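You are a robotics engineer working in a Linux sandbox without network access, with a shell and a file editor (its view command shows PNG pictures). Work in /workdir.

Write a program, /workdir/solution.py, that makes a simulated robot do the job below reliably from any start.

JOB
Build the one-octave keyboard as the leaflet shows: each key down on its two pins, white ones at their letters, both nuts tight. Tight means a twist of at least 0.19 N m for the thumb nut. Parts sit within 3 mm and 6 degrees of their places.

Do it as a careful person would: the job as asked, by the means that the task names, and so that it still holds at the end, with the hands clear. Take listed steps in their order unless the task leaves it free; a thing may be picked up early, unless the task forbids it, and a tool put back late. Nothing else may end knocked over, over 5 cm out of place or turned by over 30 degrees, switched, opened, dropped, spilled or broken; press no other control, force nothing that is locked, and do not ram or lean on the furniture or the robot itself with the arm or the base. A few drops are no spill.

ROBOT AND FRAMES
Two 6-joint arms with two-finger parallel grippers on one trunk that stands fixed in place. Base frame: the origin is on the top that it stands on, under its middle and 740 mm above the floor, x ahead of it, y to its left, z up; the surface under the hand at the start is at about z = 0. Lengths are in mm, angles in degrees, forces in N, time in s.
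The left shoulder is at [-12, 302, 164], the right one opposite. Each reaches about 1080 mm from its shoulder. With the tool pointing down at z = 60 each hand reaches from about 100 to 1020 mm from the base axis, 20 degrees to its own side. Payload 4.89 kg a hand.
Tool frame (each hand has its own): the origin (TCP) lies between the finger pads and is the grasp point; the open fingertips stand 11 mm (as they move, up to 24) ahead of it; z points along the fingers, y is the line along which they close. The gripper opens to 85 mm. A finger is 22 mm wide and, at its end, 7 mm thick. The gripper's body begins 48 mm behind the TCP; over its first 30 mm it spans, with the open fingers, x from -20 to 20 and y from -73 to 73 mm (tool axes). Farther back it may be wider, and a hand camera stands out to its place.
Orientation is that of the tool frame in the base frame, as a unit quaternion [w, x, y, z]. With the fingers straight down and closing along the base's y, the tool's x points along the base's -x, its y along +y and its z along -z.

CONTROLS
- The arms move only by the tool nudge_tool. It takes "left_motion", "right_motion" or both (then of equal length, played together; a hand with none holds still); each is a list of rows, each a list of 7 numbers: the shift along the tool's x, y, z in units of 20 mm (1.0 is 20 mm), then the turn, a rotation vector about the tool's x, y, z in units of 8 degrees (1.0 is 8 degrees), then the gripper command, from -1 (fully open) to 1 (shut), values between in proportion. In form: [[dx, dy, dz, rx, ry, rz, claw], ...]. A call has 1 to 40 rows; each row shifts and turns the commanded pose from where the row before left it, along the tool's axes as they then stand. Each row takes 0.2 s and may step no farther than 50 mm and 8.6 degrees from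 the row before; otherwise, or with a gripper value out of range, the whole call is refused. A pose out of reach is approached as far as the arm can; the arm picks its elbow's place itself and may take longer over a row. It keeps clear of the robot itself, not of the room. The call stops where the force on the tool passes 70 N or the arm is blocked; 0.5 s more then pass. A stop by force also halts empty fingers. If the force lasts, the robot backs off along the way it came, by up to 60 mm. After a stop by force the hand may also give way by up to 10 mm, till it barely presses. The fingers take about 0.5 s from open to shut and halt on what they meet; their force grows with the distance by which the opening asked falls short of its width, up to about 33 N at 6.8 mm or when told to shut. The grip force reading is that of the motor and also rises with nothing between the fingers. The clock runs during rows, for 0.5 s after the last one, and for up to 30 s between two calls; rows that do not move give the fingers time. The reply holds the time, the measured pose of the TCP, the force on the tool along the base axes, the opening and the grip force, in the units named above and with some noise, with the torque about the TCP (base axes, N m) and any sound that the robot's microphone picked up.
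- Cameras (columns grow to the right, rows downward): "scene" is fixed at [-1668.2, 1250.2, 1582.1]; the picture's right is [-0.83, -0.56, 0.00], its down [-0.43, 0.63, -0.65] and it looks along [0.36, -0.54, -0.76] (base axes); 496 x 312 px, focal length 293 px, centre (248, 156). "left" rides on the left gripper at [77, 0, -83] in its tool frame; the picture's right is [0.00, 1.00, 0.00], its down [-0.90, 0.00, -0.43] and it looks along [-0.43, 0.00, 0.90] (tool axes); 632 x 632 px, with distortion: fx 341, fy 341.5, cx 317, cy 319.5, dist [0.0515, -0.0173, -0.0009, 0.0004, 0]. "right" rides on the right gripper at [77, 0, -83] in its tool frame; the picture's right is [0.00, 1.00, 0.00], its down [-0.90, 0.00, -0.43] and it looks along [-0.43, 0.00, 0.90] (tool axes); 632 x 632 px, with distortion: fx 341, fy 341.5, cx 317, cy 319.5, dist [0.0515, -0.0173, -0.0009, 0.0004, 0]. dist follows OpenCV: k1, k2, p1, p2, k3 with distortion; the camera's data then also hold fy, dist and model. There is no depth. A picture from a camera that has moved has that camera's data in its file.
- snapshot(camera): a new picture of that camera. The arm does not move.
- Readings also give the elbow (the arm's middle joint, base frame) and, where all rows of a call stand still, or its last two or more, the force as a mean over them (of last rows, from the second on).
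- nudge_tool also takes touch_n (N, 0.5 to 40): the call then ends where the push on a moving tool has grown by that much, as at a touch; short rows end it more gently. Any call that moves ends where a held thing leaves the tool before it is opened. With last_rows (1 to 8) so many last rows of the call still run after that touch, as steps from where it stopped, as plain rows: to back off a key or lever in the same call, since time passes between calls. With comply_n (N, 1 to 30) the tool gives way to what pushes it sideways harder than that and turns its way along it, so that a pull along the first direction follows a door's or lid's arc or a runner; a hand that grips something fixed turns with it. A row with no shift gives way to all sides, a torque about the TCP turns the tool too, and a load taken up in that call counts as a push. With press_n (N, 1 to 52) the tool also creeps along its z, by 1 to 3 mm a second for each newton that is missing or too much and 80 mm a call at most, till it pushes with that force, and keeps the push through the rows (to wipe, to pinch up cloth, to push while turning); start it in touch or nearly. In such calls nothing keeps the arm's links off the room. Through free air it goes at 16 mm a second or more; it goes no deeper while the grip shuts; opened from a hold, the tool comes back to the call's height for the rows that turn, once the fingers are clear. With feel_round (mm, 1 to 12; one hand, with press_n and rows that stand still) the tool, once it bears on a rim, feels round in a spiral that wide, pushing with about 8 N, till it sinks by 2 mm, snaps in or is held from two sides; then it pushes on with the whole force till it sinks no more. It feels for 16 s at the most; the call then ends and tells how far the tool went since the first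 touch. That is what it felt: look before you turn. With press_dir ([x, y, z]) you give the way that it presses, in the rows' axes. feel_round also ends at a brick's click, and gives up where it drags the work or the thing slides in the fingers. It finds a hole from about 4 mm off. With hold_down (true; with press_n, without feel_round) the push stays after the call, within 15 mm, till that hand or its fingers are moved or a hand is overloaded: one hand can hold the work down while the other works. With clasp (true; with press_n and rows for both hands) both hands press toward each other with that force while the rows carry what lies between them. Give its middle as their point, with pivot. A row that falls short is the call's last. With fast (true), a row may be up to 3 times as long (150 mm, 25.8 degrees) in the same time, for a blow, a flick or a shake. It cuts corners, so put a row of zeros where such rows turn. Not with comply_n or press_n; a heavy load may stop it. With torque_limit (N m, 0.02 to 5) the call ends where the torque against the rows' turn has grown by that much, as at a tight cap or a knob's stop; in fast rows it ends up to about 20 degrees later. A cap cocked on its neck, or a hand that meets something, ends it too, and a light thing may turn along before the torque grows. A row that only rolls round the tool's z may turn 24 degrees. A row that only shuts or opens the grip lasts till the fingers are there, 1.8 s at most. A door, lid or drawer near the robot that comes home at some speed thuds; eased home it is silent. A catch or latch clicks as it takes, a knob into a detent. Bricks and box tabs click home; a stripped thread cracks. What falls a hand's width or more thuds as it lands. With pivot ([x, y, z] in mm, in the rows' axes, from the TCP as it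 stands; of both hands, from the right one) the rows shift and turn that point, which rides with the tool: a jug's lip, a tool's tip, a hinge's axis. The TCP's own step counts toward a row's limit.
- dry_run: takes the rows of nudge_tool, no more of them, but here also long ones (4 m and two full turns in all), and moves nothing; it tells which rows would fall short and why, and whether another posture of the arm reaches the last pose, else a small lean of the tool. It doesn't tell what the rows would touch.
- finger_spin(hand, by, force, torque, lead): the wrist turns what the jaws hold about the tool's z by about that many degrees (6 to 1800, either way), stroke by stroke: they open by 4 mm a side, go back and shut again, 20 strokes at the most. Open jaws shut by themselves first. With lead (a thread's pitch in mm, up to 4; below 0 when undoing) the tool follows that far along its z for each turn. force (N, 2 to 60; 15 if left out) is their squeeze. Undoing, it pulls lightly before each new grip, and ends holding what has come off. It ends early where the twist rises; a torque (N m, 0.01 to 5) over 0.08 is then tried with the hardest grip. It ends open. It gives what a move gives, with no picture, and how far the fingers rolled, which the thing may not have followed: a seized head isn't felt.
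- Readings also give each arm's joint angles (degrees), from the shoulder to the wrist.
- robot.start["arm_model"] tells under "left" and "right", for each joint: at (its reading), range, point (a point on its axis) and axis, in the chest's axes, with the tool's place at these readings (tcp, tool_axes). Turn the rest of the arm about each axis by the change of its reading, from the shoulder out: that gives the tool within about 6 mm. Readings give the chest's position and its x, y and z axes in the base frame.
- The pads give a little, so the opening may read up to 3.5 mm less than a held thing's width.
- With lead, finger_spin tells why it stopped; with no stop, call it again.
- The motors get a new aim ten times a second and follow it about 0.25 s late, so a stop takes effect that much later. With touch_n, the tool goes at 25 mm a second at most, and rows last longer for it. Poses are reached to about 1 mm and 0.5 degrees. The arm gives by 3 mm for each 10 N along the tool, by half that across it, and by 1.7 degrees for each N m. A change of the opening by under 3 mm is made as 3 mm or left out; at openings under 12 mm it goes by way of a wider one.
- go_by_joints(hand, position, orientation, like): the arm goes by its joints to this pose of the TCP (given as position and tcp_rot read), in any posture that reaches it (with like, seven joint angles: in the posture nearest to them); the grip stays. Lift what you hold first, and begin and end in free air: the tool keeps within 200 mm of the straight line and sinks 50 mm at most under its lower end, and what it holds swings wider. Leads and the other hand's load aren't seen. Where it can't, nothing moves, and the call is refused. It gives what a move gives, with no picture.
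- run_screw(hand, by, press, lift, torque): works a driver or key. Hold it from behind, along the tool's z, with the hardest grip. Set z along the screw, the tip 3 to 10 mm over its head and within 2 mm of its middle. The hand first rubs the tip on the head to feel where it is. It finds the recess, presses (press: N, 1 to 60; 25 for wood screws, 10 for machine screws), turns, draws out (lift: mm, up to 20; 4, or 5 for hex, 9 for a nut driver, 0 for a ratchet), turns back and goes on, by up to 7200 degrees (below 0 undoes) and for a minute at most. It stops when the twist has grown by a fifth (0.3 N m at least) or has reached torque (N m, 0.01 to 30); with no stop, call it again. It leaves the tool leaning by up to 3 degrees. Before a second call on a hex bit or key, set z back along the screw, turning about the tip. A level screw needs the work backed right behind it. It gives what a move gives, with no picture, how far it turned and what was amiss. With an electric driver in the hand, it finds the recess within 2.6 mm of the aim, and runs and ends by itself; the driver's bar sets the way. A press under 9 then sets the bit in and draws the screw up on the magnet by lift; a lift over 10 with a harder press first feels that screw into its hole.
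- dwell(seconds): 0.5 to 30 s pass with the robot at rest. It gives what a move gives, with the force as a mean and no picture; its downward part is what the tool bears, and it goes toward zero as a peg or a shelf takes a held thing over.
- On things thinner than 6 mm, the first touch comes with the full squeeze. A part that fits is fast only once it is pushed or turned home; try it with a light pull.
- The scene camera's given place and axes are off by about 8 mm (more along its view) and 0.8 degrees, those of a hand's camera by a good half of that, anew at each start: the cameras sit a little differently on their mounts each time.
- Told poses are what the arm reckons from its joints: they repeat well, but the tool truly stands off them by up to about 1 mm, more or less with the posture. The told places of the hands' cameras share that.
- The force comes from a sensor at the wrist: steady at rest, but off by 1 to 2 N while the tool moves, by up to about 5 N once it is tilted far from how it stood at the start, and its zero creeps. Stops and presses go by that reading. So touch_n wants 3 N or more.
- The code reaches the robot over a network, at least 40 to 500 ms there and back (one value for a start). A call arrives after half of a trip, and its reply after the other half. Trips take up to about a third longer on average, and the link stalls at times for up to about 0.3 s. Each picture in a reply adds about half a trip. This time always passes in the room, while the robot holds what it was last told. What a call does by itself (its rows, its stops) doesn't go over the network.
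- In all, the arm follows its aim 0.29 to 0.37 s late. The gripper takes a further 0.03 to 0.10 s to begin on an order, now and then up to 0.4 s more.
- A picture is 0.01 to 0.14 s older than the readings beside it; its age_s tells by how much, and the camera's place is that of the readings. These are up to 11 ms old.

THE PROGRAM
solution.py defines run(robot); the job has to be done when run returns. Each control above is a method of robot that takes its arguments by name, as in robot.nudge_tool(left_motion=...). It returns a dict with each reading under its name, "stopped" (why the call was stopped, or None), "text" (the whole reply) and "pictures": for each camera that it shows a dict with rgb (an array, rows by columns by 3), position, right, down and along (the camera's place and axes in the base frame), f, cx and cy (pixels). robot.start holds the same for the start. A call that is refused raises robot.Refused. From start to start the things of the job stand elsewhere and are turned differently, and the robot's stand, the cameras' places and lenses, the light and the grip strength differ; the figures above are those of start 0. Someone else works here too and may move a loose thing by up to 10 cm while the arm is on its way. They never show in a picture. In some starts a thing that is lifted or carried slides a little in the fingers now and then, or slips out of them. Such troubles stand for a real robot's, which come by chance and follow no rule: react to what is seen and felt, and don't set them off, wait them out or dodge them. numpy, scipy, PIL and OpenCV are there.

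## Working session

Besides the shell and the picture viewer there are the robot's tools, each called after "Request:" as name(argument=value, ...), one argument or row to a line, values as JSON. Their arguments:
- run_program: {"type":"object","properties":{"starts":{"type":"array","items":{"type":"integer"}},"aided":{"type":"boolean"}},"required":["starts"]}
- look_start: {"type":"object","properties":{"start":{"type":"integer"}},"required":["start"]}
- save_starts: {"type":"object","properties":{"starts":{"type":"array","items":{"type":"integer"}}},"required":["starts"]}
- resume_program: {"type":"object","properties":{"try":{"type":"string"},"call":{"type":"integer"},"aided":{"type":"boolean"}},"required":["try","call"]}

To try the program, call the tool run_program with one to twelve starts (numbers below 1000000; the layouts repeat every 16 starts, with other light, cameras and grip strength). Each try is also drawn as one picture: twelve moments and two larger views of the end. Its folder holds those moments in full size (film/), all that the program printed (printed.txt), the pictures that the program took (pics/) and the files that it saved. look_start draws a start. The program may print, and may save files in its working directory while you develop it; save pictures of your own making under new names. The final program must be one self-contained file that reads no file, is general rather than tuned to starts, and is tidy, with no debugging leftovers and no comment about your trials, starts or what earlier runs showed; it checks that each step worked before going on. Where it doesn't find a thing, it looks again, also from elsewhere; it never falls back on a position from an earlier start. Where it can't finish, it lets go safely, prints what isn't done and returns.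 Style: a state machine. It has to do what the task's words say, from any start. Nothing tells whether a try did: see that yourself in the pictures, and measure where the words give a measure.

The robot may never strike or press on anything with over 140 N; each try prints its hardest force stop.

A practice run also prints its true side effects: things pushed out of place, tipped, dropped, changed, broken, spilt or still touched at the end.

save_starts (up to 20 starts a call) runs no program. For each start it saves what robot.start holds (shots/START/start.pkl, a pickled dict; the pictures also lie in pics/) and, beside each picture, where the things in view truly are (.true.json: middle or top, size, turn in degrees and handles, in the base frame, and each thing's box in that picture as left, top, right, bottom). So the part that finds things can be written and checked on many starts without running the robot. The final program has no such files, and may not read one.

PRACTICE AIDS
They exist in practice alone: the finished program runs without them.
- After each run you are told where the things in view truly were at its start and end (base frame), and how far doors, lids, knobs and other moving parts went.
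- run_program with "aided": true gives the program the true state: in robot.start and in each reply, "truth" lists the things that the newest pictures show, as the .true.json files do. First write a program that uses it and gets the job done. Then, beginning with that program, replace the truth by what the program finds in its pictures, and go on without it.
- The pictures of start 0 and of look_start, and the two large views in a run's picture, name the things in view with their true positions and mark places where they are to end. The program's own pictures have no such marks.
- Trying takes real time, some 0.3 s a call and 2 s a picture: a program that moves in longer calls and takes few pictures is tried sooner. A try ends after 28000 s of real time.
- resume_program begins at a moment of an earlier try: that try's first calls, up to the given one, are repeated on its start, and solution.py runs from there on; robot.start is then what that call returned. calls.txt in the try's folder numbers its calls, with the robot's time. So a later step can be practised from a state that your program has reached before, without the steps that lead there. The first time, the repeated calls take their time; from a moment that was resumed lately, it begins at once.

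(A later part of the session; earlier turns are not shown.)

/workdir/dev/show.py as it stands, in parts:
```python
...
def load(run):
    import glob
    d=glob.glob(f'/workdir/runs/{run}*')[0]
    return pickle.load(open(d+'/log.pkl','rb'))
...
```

```bash
cd /workdir; ls; ls dev runs; cat dev/base.py; cat dev/geo.py; cat dev/show.py
```

```text
dev
pics
runs
shots
solution.py
start0
v
dev:
ba1.pkl
ba1.py
base.py
cal8.pkl
e1.py
e2.py
e3.py
e4.py
e5.py
geo.py
m1.py
m2.py
m3.py
m4.py
show.py

runs:
002_start1
003_start4
004_start4
005_start4
006_start0
006_start1
006_start2
006_start3
006_start5
006_start6
006_start7
006_start9
007_start3
008_start3
009_start6
import numpy as np, pickle, time, os, sys
from scipy.spatial.transform import Rotation as Rot
DOWN = np.diag([-1., 1., -1.])
def Rz(d): return Rot.from_euler('z', d, degrees=True).as_matrix()
def Ry(d): return Rot.from_euler('y', d, degrees=True).as_matrix()
def Rx(d): return Rot.from_euler('x', d, degrees=True).as_matrix()
def qmat(q): return Rot.from_quat([q[1], q[2], q[3], q[0]]).as_matrix()
class X:
    def __init__(s, robot):
        s.r = robot; s.last = robot.start; s.n = 0; s.claw = {'left': -1., 'right': -1.}; s.log = []; s.cmd = {h: s.pose(h) for h in s.claw}
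    def pose(s, h): return np.array(s.last[h + '_position'], float), qmat(s.last[h + '_tcp_rot'])
    def rows(s, p0, R0, p1, R1, claw, step=40., ang=8.):
        rv = Rot.from_matrix(R0.T @ R1).as_rotvec(degrees=True)
        n = int(max(1, np.ceil(np.linalg.norm(p1 - p0) / step), np.ceil(np.linalg.norm(rv) / ang)))
        out = []; R = R0
        for i in range(n):
            out.append([*(R.T @ (p1 - p0) / n / 20), *(rv / n / 8), claw])
            R = R @ Rot.from_rotvec(rv / n, degrees=True).as_matrix()
        return [[float(v) for v in r] for r in out]
    def go(s, h, p, R=None, claw=None, step=40., tail=0, **kw):
        p0, R0 = s.cmd[h]
        if R is None: R = R0
        if claw is not None: s.claw[h] = claw
        rows = s.rows(p0, R0, np.array(p, float), R, s.claw[h], step) + [[0] * 6 + [s.claw[h]]] * tail
        while rows:
            t = time.time()
            s.last = s.r.nudge_tool(**{h + '_motion': rows[:40]}, **kw); rows = rows[40:]
            dt = time.time() - t
        q, Q = s.pose(h)
        s.cmd[h] = (q, Q) if s.last['stopped'] or np.linalg.norm(q - p) > 2 else (np.array(p, float), R)
        if np.linalg.norm(q - p) > 8 and 'touch_n' not in kw: print(s.last['text'][-600:], list(s.last)); s.save(); raise SystemExit
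        if s.last["stopped"] or np.linalg.norm(q - p) > 3: print(h, "go", np.round(p, 1), "err", np.round(q - p, 1), s.last["stopped"])
        return s.last
    def keep(s, name, rep=None):
        rep = rep or s.last
        s.log.append((name, {k: v for k, v in rep.items()}))
    def save(s): pickle.dump(s.log, open('log.pkl', 'wb'))
    def snap(s, h, name=''):
        r = s.r.snapshot(camera=h)
        rep = dict(s.last); rep['pictures'] = r['pictures']; rep['hand'] = h
        if 'truth' in r: rep['truth'] = r['truth']
        s.log.append((name, rep)); return r['pictures'][h]
import numpy as np, cv2
from scipy.spatial.transform import Rotation as Rot
class Cam:
    def __init__(s,p,d=np.zeros(9)):
        s.rgb=p['rgb']; R=np.array([p['right'],p['down'],p['along']],float).T
        U,_,V=np.linalg.svd(R); R=U@V
        s.c=np.array(p['position'],float)+R@d[:3]; s.R=R@Rot.from_rotvec(d[3:6],degrees=True).as_matrix()
        s.fx=p['f']+d[6]; s.fy=p['fy']+d[6]; s.cx=p['cx']+d[7]; s.cy=p['cy']+d[8]; s.k=np.array(p['dist'],float)
        if len(d)>9: s.k[0]+=d[9]; s.k[1]+=d[10]
    def proj(s,P):
        q=(np.asarray(P,float)-s.c)@s.R; z=np.maximum(q[...,2],1); x=q[...,0]/z; y=q[...,1]/z; r=np.minimum(x*x+y*y,2.5)
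        k1,k2,p1,p2,k3=s.k; g=1+r*(k1+r*(k2+r*k3))
        return np.stack([s.fx*(x*g+2*p1*x*y+p2*(r+2*x*x))+s.cx, s.fy*(y*g+p1*(r+2*y*y)+2*p2*x*y)+s.cy],-1)
    def ray(s,uv):
        K=np.array([[s.fx,0,s.cx],[0,s.fy,s.cy],[0,0,1]])
        n=cv2.undistortPoints(np.asarray(uv,float).reshape(-1,1,2),K,s.k).reshape(-1,2)
        return np.c_[n,np.ones(len(n))]@s.R.T
    def at(s,uv,z):
        d=s.ray(uv); return s.c+d*((z-s.c[2])/d[:,2])[:,None]
    def ortho(s,x0,x1,y0,y1,z,res):
        X,Y=np.meshgrid(np.arange(x0,x1,res),np.arange(y0,y1,res),indexing='ij')
        uv=s.proj(np.stack([X,Y,np.full_like(X,z)],-1)).astype(np.float32)
        return cv2.remap(s.rgb,uv[...,0],uv[...,1],cv2.INTER_CUBIC)
def tri(cams,uvs):
    A=np.zeros((3,3));b=np.zeros(3)
    for c,uv in zip(cams,uvs):
        d=c.ray([uv])[0]; d/=np.linalg.norm(d); M=np.eye(3)-np.outer(d,d); A+=M; b+=M@c.c
    P=np.linalg.solve(A,b); return P,[np.round(c.proj(P)-uv,1) for c,uv in zip(cams,uvs)]
def samp(img,uv):
    uv=np.asarray(uv,np.float32); return cv2.remap(img,uv[...,0],uv[...,1],cv2.INTER_LINEAR,borderMode=cv2.BORDER_REPLICATE)
def edges(cam,img,P,T,half):
    uv=cam.proj(P); t=cam.proj(P+T*0.2)-uv; t/=np.linalg.norm(t,axis=1)[:,None]; n=np.c_[t[:,1],-t[:,0]]
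    s=np.arange(-half-1,half+1.01,0.25)
    pr=sum(samp(img,uv[:,None]+n[:,None]*s[None,:,None]+t[:,None]*k) for k in(-1,0,1))/3
    g=np.linalg.norm(pr[:,8:]-pr[:,:-8],axis=2); s=s[4:-4]
    i=np.argmax(g*np.exp(-(s/half)**2*.7),1); gm=g[np.arange(len(g)),i]
    w=np.clip(g-0.6*gm[:,None],0,None)*(np.abs(s[None]-s[i][:,None])<=2); off=(w*s).sum(1)/np.maximum(w.sum(1),1e-6)
    ok=(uv>4).all(1)&(uv<627).all(1)
    return uv+n*off[:,None],n,gm*ok
def circ(c,r,n=24):
    a=np.arange(n)*2*np.pi/n; return np.array(c)+r*np.c_[np.cos(a),np.sin(a),0*a], np.c_[-np.sin(a),np.cos(a),0*a]
def line(a,b,n):
    a=np.array(a,float);b=np.array(b,float); t=(np.arange(n)+.5)/n; return a+t[:,None]*(b-a), np.tile((b-a)/np.linalg.norm(b-a),(n,1))
def Rz(d): return Rot.from_euler('z', d, degrees=True).as_matrix()
def gripmask(ims):
    m=np.max([i.max(2) for i in ims],0)<150
    m=cv2.morphologyEx(m.astype(np.uint8),cv2.MORPH_CLOSE,np.ones((15,15))); m[:370]=0
    return cv2.dilate(m,np.ones((15,15)))>0
def gn(f,x,c,it=4,prior=None):
    x=np.array(x,float)
    for _ in range(it):
        r=f(x); J=np.stack([(f(x+1e-3*e)-r)/1e-3 for e in np.eye(len(x))],1); dx=np.zeros(len(x))
        for k in range(6):
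            w=1/(1+((r+J@dx)/c)**2)**1.5; H=J.T@(J*w[:,None])+1e-3*np.eye(len(x)); dx=-np.linalg.solve(H,J.T@(w*r))
        x=x+dx
    return x,f(x)
import pickle,sys,cv2,numpy as np
def load(run):
    import glob
    d=glob.glob(f'/workdir/runs/{run}*')[0]
    return pickle.load(open(d+'/log.pkl','rb'))
def sheet(ims,cols,out,scale=1):
    ims=[cv2.resize(i,None,fx=scale,fy=scale,interpolation=cv2.INTER_CUBIC if scale>1 else cv2.INTER_AREA) if scale!=1 else i for i in ims]
    while len(ims)%cols: ims.append(np.zeros_like(ims[0]))
    cv2.imwrite(out,np.vstack([np.hstack(ims[i:i+cols]) for i in range(0,len(ims),cols)])[:,:,::-1])
if __name__=='__main__':
    L=dict(load(sys.argv[1])); names=sys.argv[2].split(',')
    sheet([L[n]['pictures'][L[n]['hand']]['rgb'] for n in names],int(sys.argv[3]),'/workdir/v/s%s.png'%(sys.argv[5] if len(sys.argv)>5 else ''),float(sys.argv[4]))
```

```bash
cd /workdir; cat dev/m3.py; cat dev/m4.py; cat dev/ba1.py | head -120; cat shots/0/pics/*left*.true.json | head -c 3000
```

```text
from show import *; from geo import *
import ba1
def calib(pics,x,y,yaw):
    ba1.pics=pics; ba1.imgs=[cv2.GaussianBlur(p['rgb'].astype(np.float32),(0,0),0.7) for p in pics]; ba1.mask=gripmask([p['rgb'] for p in pics])
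    G,_=pickle.load(open('ba1.pkl','rb')); ba1.G.update(G); ba1.G.update(x=x+1,y=y,yaw=yaw,zb=16,zp=20,zr=30); ba1.d[:]=0
    for h in (16,12,8,5,3): ba1.run(['x','y','yaw'],6,h)
    return ba1.d.copy()
if __name__=='__main__':
    L=dict(load('004')); ba1.print=lambda *a:None
    dl=calib([L[n]['pictures']['left'] for n in 'abcdefg'],351,-95,0); print(dl.round(2),ba1.G['x'],ba1.G['y'])
    G,dr=pickle.load(open('ba1.pkl','rb'))
    def strip(n,d,c,yaw,z,L0=-150,L1=130,w=16,res=.16):
        cam=Cam(L[n]['pictures'][L[n]['hand']],d)
        V,U=np.meshgrid(np.arange(w,-w,-res),np.arange(L0,L1,res),indexing='ij')
        uv=cam.proj(np.stack([U,V,U*0+z],-1)@Rz(yaw).T+[*c,0]).astype(np.float32); im=cv2.remap(cam.rgb,uv[...,0],uv[...,1],cv2.INTER_CUBIC)
        for u in range(L0,L1,2):
            x=int(round((u-L0)/res)); cv2.line(im,(x,0),(x,14 if u%10==0 else 6),(0,0,255),1)
            if u%20==0: cv2.putText(im,str(u),(x-12,28),0,.45,(0,0,255),1)
        for u in range(L0,L1,20):
            for v in range(-12,13,6): cv2.circle(im,(int(round((u-L0)/res)),int(round((w-v)/res))),1,(255,0,255),-1)
        return im
    def hole(n,d,uv,z): return Cam(L[n]['pictures'][L[n]['hand']],d).at([uv],z)[0,:2]
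    hA=hole('o',dr,((1035.5-695)/1.1-.5,(1098.5-695)/1.1-.5),18); hS=hole('i',dl,(402.5/1.3-.5,(1163.5-822)/1.3-.5),18); hE=hole('m',dr,(324.5/1.1-.5,(940.5-695)/1.1-.5),18)
    print(hA,hS,hE)
    ims=[strip('n',dr,hA,0,18),strip('m',dr,hE,3,18),strip('h',dl,hS,0,18),strip('h',dl,hS,0,29),strip('l',dl,(351,298),-5,14),strip('l',dl,(305,363),3,14),strip('j',dl,(213,135),0,13)]
    sheet(ims,1,'../v/s1.png')
    for s,lead in ((0,438),(6,488),(9,38),(3,338)):
        M=dict(load(f'006_start{s}')); cam=Cam(M['R0']['pictures']['right']); out=[]
        for row in (60,160,260,330):
            r=cam.rgb[row].astype(float); k=np.argmax((r[:,0]-r[:,2])/(r[:,0]+20)>.33); out.append(cam.at([[k,row]],0)[0,:2].round())
        print(s,lead,out)
    M=dict(load('006_start6')); print(M['R2']['right_elbow'],M['R2']['right_joint angles'])
from show import *; from geo import *
import ba1; from m3 import calib
ba1.print=lambda *a:None
np.set_printoptions(suppress=True,linewidth=200)
L=dict(load('008')); P=lambda n:L[n]['pictures'][L[n]['hand']]
dr=calib([P('C%d'%i) for i in range(4)],350,-190,2); print(dr[:6].round(2),ba1.G['x'],ba1.G['y'],ba1.G['yaw'])
dl=calib([P('LC%d'%i) for i in range(4)],350,-190,2); print(dl[:6].round(2),ba1.G['x'],ba1.G['y'],ba1.G['yaw'])
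pickle.dump((dl,dr),open('cal8.pkl','wb'))
def fit(names,d,model,G,halves=(10,7,5,3,3),show=None):
    C=[Cam(P(n),d) for n in names]; imgs=[cv2.GaussianBlur(c.rgb.astype(np.float32),(0,0),.6) for c in C]; mask=gripmask([c.rgb for c in C])
    K=list(G); x=np.array([G[k] for k in K],float)
    def W(x):
        g=type('g',(),dict(zip(K,x))); E=model(g); R=Rz(g.yaw); return np.vstack([e[0] for e in E])@R.T+[g.x,g.y,0],np.vstack([e[1] for e in E])@R.T
    for it,half in enumerate(halves):
        obs=[]
        for c,im in zip(C,imgs):
            q,n,g=edges(c,im,*W(x),half); qi=np.clip(q,0,631).astype(int); obs.append((q,n,(g>10)&~mask[qi[:,1],qi[:,0]]))
        k=3 if it==0 else len(x); x0=x.copy()
        y,r=gn(lambda y:np.concatenate([((c.proj(W(np.r_[y,x0[k:]])[0])-q)*n).sum(1)[ok] for c,(q,n,ok) in zip(C,obs)]+[(y[3:]-x0[3:k])*.1]),x[:k],max(.7,half/4),2); x[:k]=y
    print({k:round(float(v),2) for k,v in zip(K,x)},np.median(abs(r)).round(2))
def white(g):
    return [line((0,g.w,g.z),(g.t,g.w,g.z),20),line((0,-g.w,g.z),(g.t,-g.w,g.z),20),line((g.t,-5,g.z),(g.t,5,g.z),6),circ((0,0,g.z),g.r,12),
      line((g.h,g.wi,g.zi),(g.i,g.wi,g.zi),12),line((g.h,-g.wi,g.zi),(g.i,-g.wi,g.zi),12),line((g.i,-5,g.zi),(g.i,5,g.zi),6),
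      line((g.f,g.h1,g.zi),(g.h,g.h1,g.zi),10),line((g.f,g.h0,g.zi),(g.h,g.h0,g.zi),10),line((g.f,g.h0,g.zi),(g.f,g.h1,g.zi),10),line((g.h,g.h0,g.zi),(g.h,-g.w,g.zi),3),line((g.h,g.w,g.zi),(g.h,g.h1,g.zi),3),circ((g.du,g.dv,g.zi),g.dr,16)]
def sharp(g):
    return [line((8,g.w,g.z),(g.t,g.w,g.z),20),line((8,-g.w,g.z),(g.t,-g.w,g.z),20),line((g.t,-5,g.z),(g.t,5,g.z),6),circ((0,0,g.z),g.r,12)]
def felt(g):
    E=[line((-g.fl,s*g.fw,g.zf),(g.fl,s*g.fw,g.zf),20) for s in(1,-1)]
    for s in (1,-1): E+=[line((s*g.L,-7,g.z),(s*g.L,7,g.z),6),circ((s*g.h,0,g.z),g.r,12),line((s*90,g.w,g.z),(s*104,g.w,g.z),5),line((s*90,-g.w,g.z),(s*104,-g.w,g.z),5),line((s*g.fl,-7,g.zf),(s*g.fl,7,g.zf),6)]
    return E
def stop(g): return [circ((s*g.h,0,g.z),g.r,16) for s in(1,-1)]
if __name__=='__main__':
    N=['P0','P1','P2','P3']
    for nm,x,y,yaw,h in (('D',303,-595,0,0),('B',270,-542,1,5),('G',348,-670,10,-1.7),('E',325,-488,2,4.7)):
        print(nm,end=' '); fit(N,dr,white,dict(x=x,y=y-(h if nm=='B' else 0),yaw=yaw,z=16,w=6.2,t=125,r=2.3,zi=18,wi=6.2,i=-9,h=-84,f=-134,h0=h-11.1,h1=h+11.1,du=-116,dv=h,dr=8))
    for x,y,yaw in ((283,-22.6,7),(339,26,3),(327,57,0)): fit(['P4','P5','P6','P7'],dr,sharp,dict(x=x,y=y,yaw=yaw,z=16,w=6.1,t=125,r=2.3))
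    Q=['Q%d'%i for i in range(8)]
    fit(Q,dl,felt,dict(x=251,y=190,yaw=3,fl=86,fw=9,zf=14,z=11,L=106,h=96,r=3.5,w=9))
    fit(Q,dl,stop,dict(x=398,y=266,yaw=3,z=14,h=101,r=3.6),(6,5,4,3,3))
    for n in ('P0','W'):
        cam=Cam(P(n),dr); out=[]
        for row in (60,160,260,330):
            r=cam.rgb[row].astype(float); k=np.argmax((r[:,0]-r[:,2])/(r[:,0]+20)>.33); out.append(cam.at([[k,row]],0)[0,:2].round())
        print(out)
    sheet([P(n)['rgb'] for n in ('P7','P6','W')],3,'../v/s1.png')
from show import *; from geo import *
from scipy.optimize import least_squares
L=dict(load('005')); pics=[L[n]['pictures']['right'] for n in L]
imgs=[cv2.GaussianBlur(p['rgb'].astype(np.float32),(0,0),0.7) for p in pics]
mask=gripmask([p['rgb'] for p in pics])
G=dict(x=351.9,y=-96,yaw=0.27,zb=15,ul=-137,pl=23.5,rl=8.5,vl=0,uw=-96,rp=6.,zp=18,us=-54,ps=13.7,W=118,LF=-150,LB=150,ub0=11,ub1=17,vb=88,zr=27.5,pu0=28,pu1=56,pv0=86,pv1=114,zpost=52)
def model(G,cam):
    g=type('g',(),G); R=Rz(g.yaw); t=np.array([g.x,g.y,0]); c=(cam.c-t)@R; E=[]
    for i in range(7):
        E.append(circ([g.ul,g.vl+(3-i)*g.pl,g.zb],g.rl))
    def punch(u,v):
        P,T=circ([u,v,g.zp],g.rp,16); N=np.c_[T[:,1],-T[:,0],T[:,2]]; f=((c-P)*N).sum(1)>0; P[f,2]=g.zb; return P,T
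    for i in range(7): E.append(punch(g.uw,(3-i)*g.pl))
    for k in(1,3,6,8,10): E.append(punch(g.us,(5.5-k)*g.ps))
    def box(u0,u1,v0,v1,z0,z1,n,top=False,base=True):
        C=[(u0,v0),(u1,v0),(u1,v1),(u0,v1)]
        for a,b,k in zip(C,C[1:]+C[:1],n):
            P,T=line((*a,z1),(*b,z1),k); N=np.c_[T[:,1],-T[:,0],T[:,2]]; f=((c-P)*N).sum(1)>0
            if top: E.append((P.copy(),T))
            else:
                P[f,2]=z0; E.append((P,T))
    box(g.LF,g.LB,-g.W,g.W,0,g.zb,[40]*4)
    box(g.ub0,g.ub1,-g.vb,g.vb,g.zb,g.zr,[3,40,3,40])
    box(g.pu0,g.pu1,g.pv0,g.pv1,g.zb,g.zpost,[8]*4,True);box(g.pu0,g.pu1,-g.pv1,-g.pv0,g.zb,g.zpost,[8]*4,True)
    P=np.vstack([e[0] for e in E]);T=np.vstack([e[1] for e in E]); return P@R.T+t,T@R.T
d=np.zeros(11);d[:6]=[2.964,4.529,0.993,-0.23,-0.406,0.136]
def run(freeG,nd,half,thr=12):
    global d
    obs=[]
    for p,im in zip(pics,imgs):
        cam=Cam(p,d); P,T=model(G,cam); q,n,g=edges(cam,im,P,T,half)
        qi=np.clip(q,0,631).astype(int); ok=(g>thr)&~mask[qi[:,1],qi[:,0]]; obs.append((q,n,ok))
    def res(x):
        G2=dict(G); G2.update(zip(freeG,x)); d2=d.copy(); d2[:nd]=x[len(freeG):]
        out=[]
        for p,(q,n,ok) in zip(pics,obs):
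            cam=Cam(p,d2); out.append(((cam.proj(model(G2,cam)[0])-q)*n).sum(1)[ok])
        return np.concatenate(out)
    r=type('r',(),{}); r.x,r.fun=gn(res,[G[k] for k in freeG]+list(d[:nd]),max(.7,half/4),2)
    G.update(zip(freeG,r.x)); d[:nd]=r.x[len(freeG):]
    print(half,'med',np.median(np.abs(r.fun)).round(2),np.round(d,3),{k:round(float(G[k]),2) for k in freeG})
if __name__=='__main__':
    F=[k for k in G if k not in('LF',)]
    for h in (6,4,3): run(F,6,h)
    run(F,9,3); run(F,11,3)
    pickle.dump((G,d),open('ba1.pkl','wb'))
    out=[]
    for i in (1,2,8,11):
        cam=Cam(pics[i],d); im=cv2.resize(pics[i]['rgb'],None,fx=1.4,fy=1.4,interpolation=cv2.INTER_CUBIC)
        for u in (cam.proj(model(G,cam)[0])+.5)*1.4-.5: cv2.circle(im,tuple(int(v) for v in np.clip(u,-999,2999)*16),12,(0,255,255),-1,cv2.LINE_AA,4)
        out.append(im)
    sheet(out,2,'../v/s1.png')
{"time_s": 0.0, "things": [{"name": "key frame", "centre": [307.0, -79.0, 39.0], "size": [236.0, 300.0, 77.0], "yaw": -89.0, "tilt": 0, "foot_top_z": [0.0, 77.0], "box": [134, -3, 420, 140]}, {"name": "note c key", "centre": [313.0, -291.0, 9.0], "size": [22.0, 262.0, 18.0], "yaw": -89.0, "tilt": 0, "foot_top_z": [0.0, 18.0], "box": [37, -4, 95, 122]}, {"name": "sharp key", "centre": [337.0, 87.0, 15.0], "size": [12.0, 208.0, 29.0], "yaw": -90.0, "tilt": 0, "foot_top_z": [0.0, 29.0], "box": [439, -3, 476, 122]}, {"name": "note d key", "centre": [297.0, -500.0, 9.0], "size": [22.0, 262.0, 18.0], "yaw": -93.0, "tilt": 0, "foot_top_z": [0.0, 18.0]}, {"name": "sharp key", "centre": [348.0, 116.0, 15.0], "size": [12.0, 208.0, 29.0], "yaw": -90.0, "tilt": 0, "foot_top_z": [0.0, 29.0], "box": [466, -3, 510, 133]}, {"name": "note e key", "centre": [376.0, -375.0, 9.0], "size": [22.0, 262.0, 18.0], "yaw":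 -90.0, "tilt": 0, "foot_top_z": [0.0, 18.0], "box": [-5, 108, 23, 187]}, {"name": "note f key", "centre": [308.0, -235.0, 9.0], "size": [22.0, 262.0, 18.0], "yaw": -87.0, "tilt": 0, "foot_top_z": [0.0, 18.0], "box": [102, -3, 151, 118]}, {"name": "sharp key", "centre": [332.0, 155.0, 15.0], "size": [12.0, 208.0, 29.0], "yaw": -90.0, "tilt": 0, "foot_top_z": [0.0, 29.0], "box": [508, -4, 556, 115]}, {"name": "note g key", "centre": [272.0, -550.0, 9.0], "size": [22.0, 262.0, 18.0], "yaw": -89.0, "tilt": 0, "foot_top_z": [0.0, 18.0]}, {"name": "sharp key", "centre": [342.0, 190.0, 15.0], "size": [12.0, 208.0, 29.0], "yaw": -92.0, "tilt": 0, "foot_top_z": [0.0, 29.0], "box": [536, -4, 596, 126]}, {"name": "note a key", "centre": [296.0, -334.0, 9.0], "size": [22.0, 262.0, 18.0], "yaw": 90.0, "tilt": 0, "foot_top_z": [0.0, 18.0], "box": [-5, -4, 42, 100]}, {"name": "sharp key", "centre": [358.0, 239.0, 15.0], "size": [12.0, 208.0, 29.0], "yaw": -89.0, "tilt": 0, "foot_top_z": [0.0, 29.0], "box": [583, -4, 640, 143]}, {"name": "note b key", "centre": [383.0, -437.0, 9.0], "size": [22.0, 262.0, 18.0], "yaw": -85.0, "tilt": 0, "foot_top_z": [0.0, 18.0]}, {"name": "felt rail", "centre": [383.0, 297.0, 7.0], "size": [212.0, 18.0, 14.0], "yaw": -179.0, "tilt": 0, "foot_top_z": [0.0, 14.0], "box": [628, 139, 639, 170]}, {"name": "stop rail", "centre": [301.0, 371.0, 7.0], "size": [228.0, 22.0, 14.0], "yaw": -174.0, "tilt": 0, "foot_top_z": [0.0, 14.0]}, {"name": "keyboard leaflet", "centre": [628.0, -71.0, 133.0], "size": [420.0, 193.0, 265.0], "yaw": -90.0, "tilt": 0, "foot_top_z": [0.0, 265.0], "box": [-4, 210, 605, 516]}]}
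```

```bash
cd /workdir; python3 - <<'E'
import json,glob,pickle
import numpy as np
for s in range(16):
    f=sorted(glob.glob(f'shots/{s}/pics/*left*.true.json'))[0]
    seen={}
    for f in glob.glob(f'shots/{s}/pics/*.true.json'):
        for t in json.load(open(f))['things']:
            seen[(t['name'],tuple(t['centre']))]=t
    o=[]
    for (n,c),t in seen.items():
        n=n.replace('note ','').replace(' key','').replace('key ','').replace('keyboard ','')
        if 'lead' in n or 'patch' in n.lower(): continue
        o.append(f"{n}({c[0]:.0f},{c[1]:.0f},{t['yaw']:.0f})")
    print(s,' '.join(o))
E
python3 -c "
import pickle
s=pickle.load(open('/workdir/shots/0/start.pkl','rb'))
print(s.keys()); print(s['arm_model'])
"
```

```text
0 frame(307,-79,-89) c(313,-291,-89) sharp(337,87,-90) d(297,-500,-93) sharp(348,116,-90) e(376,-375,-90) f(308,-235,-87) sharp(332,155,-90) g(272,-550,-89) sharp(342,190,-92) a(296,-334,90) sharp(358,239,-89) b(383,-437,-85) felt rail(383,297,-179) stop rail(301,371,-174) leaflet(628,-71,-90)
1 frame(299,-296,-90) c(335,-486,-90) sharp(250,-137,83) d(195,-699,-82) sharp(302,-80,-92) e(335,-587,-90) f(321,-445,-90) sharp(364,-35,-90) g(345,-765,91) sharp(184,4,-87) a(254,-544,-88) sharp(418,28,-91) b(337,-633,-89) felt rail(266,105,164) stop rail(281,177,-3) leaflet(622,-277,-91)
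2 frame(288,-288,-89) c(293,-485,-91) sharp(294,-122,-89) d(210,-718,-96) sharp(284,-85,-94) e(321,-585,-90) f(321,-445,-90) sharp(366,-43,-92) g(234,-775,-91) sharp(386,-4,-91) a(321,-538,-90) sharp(366,42,-93) b(341,-625,-91) felt rail(284,93,179) stop rail(285,151,11) leaflet(632,-173,-89)
3 frame(350,-190,-88) c(330,-399,-91) sharp(304,-20,-83) d(300,-595,-90) sharp(360,27,-87) e(322,-485,-88) f(313,-344,-90) sharp(348,57,-90) g(345,-671,-80) sharp(366,101,-91) a(321,-438,-90) sharp(350,137,-89) b(267,-542,-89) felt rail(251,190,-177) stop rail(398,266,-177) leaflet(622,-197,-89)
4 frame(351,-95,-90) c(322,-291,-88) sharp(354,64,-95) d(304,-494,-89) sharp(364,122,-90) e(345,-386,-87) f(321,-245,-90) sharp(348,157,-90) g(219,-570,-99) sharp(384,198,-88) a(377,-337,-90) sharp(305,246,-93) b(319,-447,-93) felt rail(351,298,175) stop rail(305,363,3) thumb nut(213,135,180)
5 frame(318,-183,-89) c(415,-397,-90) sharp(345,-29,-87) d(314,-607,-86) sharp(358,18,-94) e(371,-494,88) f(344,-347,-85) sharp(333,53,-90) g(359,-660,-87) sharp(401,94,-88) a(386,-448,-91) sharp(271,138,-87) b(321,-535,-90) felt rail(354,204,-179) stop rail(207,254,178) leaflet(606,-150,-89)
6 frame(349,-26,-90) c(273,-240,-89) sharp(381,131,-93) d(322,-450,-87) e(326,-333,-87) f(259,-184,-86) sharp(333,211,-93) g(399,-505,92) sharp(348,248,-90) a(321,-288,-90) sharp(246,281,93) b(379,-392,-87) felt rail(231,362,-3) stop rail(264,410,179) leaflet(615,-54,-89)
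7 frame(348,-384,-83) c(280,-586,-91) sharp(348,-225,-90) d(316,-792,-89) sharp(347,-191,91) e(321,-686,-92) f(321,-545,-90) sharp(373,-146,-86) g(454,-870,-79) sharp(442,-101,-85) a(331,-636,-92) sharp(354,-54,-94) b(207,-737,-89) felt rail(369,2,177) stop rail(161,56,3)
8 frame(329,-293,-89) c(321,-495,-90) sharp(389,-125,-88) d(291,-680,-93) sharp(366,-80,-94) e(299,-581,-87) f(310,-452,-92) sharp(342,-34,-93) g(346,-754,80) sharp(348,-2,-90) a(222,-536,-90) sharp(392,41,-90) b(288,-629,-89) felt rail(227,84,-178) stop rail(347,162,1) leaflet(629,-279,-92)
9 frame(332,-474,-87) c(287,-678,-92) sharp(348,-325,-90) d(335,-887,-90) sharp(298,-286,-84) e(196,-785,-85) f(237,-633,-88) sharp(334,-235,-91) g(375,-957,99) sharp(257,-198,-92) a(347,-727,-92) sharp(342,-160,85) b(206,-843,-87) felt rail(333,-114,176) stop rail(376,-34,-179) thumb nut(124,-309,90)
10 frame(340,-197,-91) c(321,-395,-90) sharp(354,-34,-81) d(252,-586,-91) sharp(332,25,-90) e(298,-486,-90) f(321,-345,-90) sharp(372,60,-92) g(328,-646,-84) sharp(373,100,-91) a(321,-438,-90) sharp(447,158,-91) b(360,-538,-94) stop rail(487,240,-7) leaflet(626,-162,-88)
11 frame(334,-79,-91) c(325,-297,-90) sharp(364,70,-89) d(302,-487,-92) sharp(368,122,-87) e(333,-392,-89) f(336,-248,-95) sharp(342,170,-90) g(347,-567,-98) sharp(287,202,-91) a(321,-338,-90) sharp(392,262,-88) b(307,-435,-91) felt rail(103,208,-110) stop rail(338,324,167) thumb nut(69,61,121)
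12 frame(348,-278,-91) c(321,-495,-90) sharp(359,-118,-91) d(291,-730,-90) sharp(348,-82,-88) e(337,-584,-89) f(316,-443,-88) sharp(358,-41,-92) g(415,-785,-94) sharp(423,0,-92) a(306,-539,-92) sharp(467,58,-90) b(399,-642,-85) stop rail(484,144,-20) leaflet(623,-244,-91)
13 frame(342,-277,-88) c(331,-491,-88) sharp(358,-119,-95) d(299,-684,-89) sharp(313,-74,-93) e(244,-581,-91) f(348,-443,-91) sharp(320,-36,-88) g(167,-730,-89) sharp(368,3,-86) a(321,-538,-90) sharp(310,40,-88) b(385,-634,-91) felt rail(304,80,-179) stop rail(256,138,173) leaflet(628,-254,-89)
14 frame(336,-49,-91) c(304,-245,-88) sharp(341,119,-87) d(321,-440,-90) sharp(361,159,-86) e(383,-338,-92) f(321,-195,-90) sharp(313,200,-87) g(275,-517,-81) sharp(309,262,-90) a(321,-288,-90) sharp(438,293,-89) b(334,-396,-92) felt rail(233,359,180) stop rail(300,412,-5) leaflet(623,0,-89)
15 frame(347,-189,-92) c(311,-394,-92) sharp(336,-27,-82) d(285,-588,-94) sharp(353,26,-89) e(321,-485,-90) f(342,-346,-89) sharp(331,67,-93) g(307,-673,-99) sharp(348,98,-90) a(321,-438,-90) sharp(330,132,-92) b(310,-529,-92) felt rail(322,209,-168) stop rail(73,218,42) leaflet(626,-181,-88)
dict_keys(['stopped', 'text', 'time', 'left_position', 'left_tcp_rot', 'left_force', 'left_ft_torque', 'left_gripper_width', 'left_gripper_force', 'left_joint angles', 'left_elbow', 'right_position', 'right_tcp_rot', 'right_force', 'right_ft_torque', 'right_gripper_width', 'right_gripper_force', 'right_joint angles', 'right_elbow', 'chest position', 'chest axes', 'pictures', 'arm_model'])
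{'left': {'at': [31.43, 24.4, 0.0, 62.74, 87.19, 89.99, 31.42], 'range': [[-170.0, 170.0], [-95.0, 112.0], [0.0, 0.0], [2.0, 164.0], [-66.0, 273.0], [-170.0, 170.0], [-175.0, 175.0]], 'point': [[60.0, 420.0, 0.0], [-12.0, 302.2, 0.0], [-12.0, 302.2, 0.0], [206.2, 322.5, 387.1], [540.3, 118.3, 406.6], [474.0, 10.0, 406.6], [559.4, -42.2, 306.7]], 'axis': [[0.0, 0.0, -1.0], [0.5214, 0.8533, 0.0], [0.0, 0.0, 0.0], [0.5214, 0.8533, 0.0], [-0.5214, -0.8533, 0.0], [0.8533, -0.5214, 0.0008], [-0.0006, 0.0005, 1.0]], 'slides': [False, False, False, False, False, False, False], 'tcp': [559.5, -42.3, 164.6], 'tool_axes': [[-1.0, 0.0001, -0.0006], [0.0001, 1.0, -0.0005], [0.0006, -0.0005, -1.0]]}, 'right': {'at': [-17.49, -23.87, 0.0, 111.81, 87.91, 89.99, -17.49], 'range': [[-170.0, 170.0], [-95.0, 112.0], [0.0, 0.0], [2.0, 164.0], [-66.0, 273.0], [-170.0, 170.0], [-175.0, 175.0]], 'point': [[60.0, -420.0, 0.0], [101.5, -288.4, 0.0], [101.5, -288.4, 0.0], [-101.9, -361.6, 388.7], [271.7, -479.4, 402.8], [309.9, -358.3, 402.8], [405.2, -388.3, 302.7]], 'axis': [[0.0, 0.0, 1.0], [0.3006, 0.9537, 0.0], [0.0, 0.0, 0.0], [0.3006, 0.9537, 0.0], [-0.3006, -0.9537, 0.0], [-0.9538, 0.3006, 0.0005], [-0.0004, 0.0004, -1.0]], 'slides': [False, False, False, False, False, False, False], 'tcp': [405.2, -388.2, 160.7], 'tool_axes': [[-1.0, 0.0001, 0.0004], [0.0001, 1.0, 0.0004], [-0.0004, 0.0004, -1.0]]}}
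```

```bash
cd /workdir; python3 dev/show.py 006_start0 L0,L1,L2,R0,R1,R2 3 1 1; python3 dev/show.py 008 D0,D1,D2,D3,D4,D5 3 1 2
```

```text
(no output)
```

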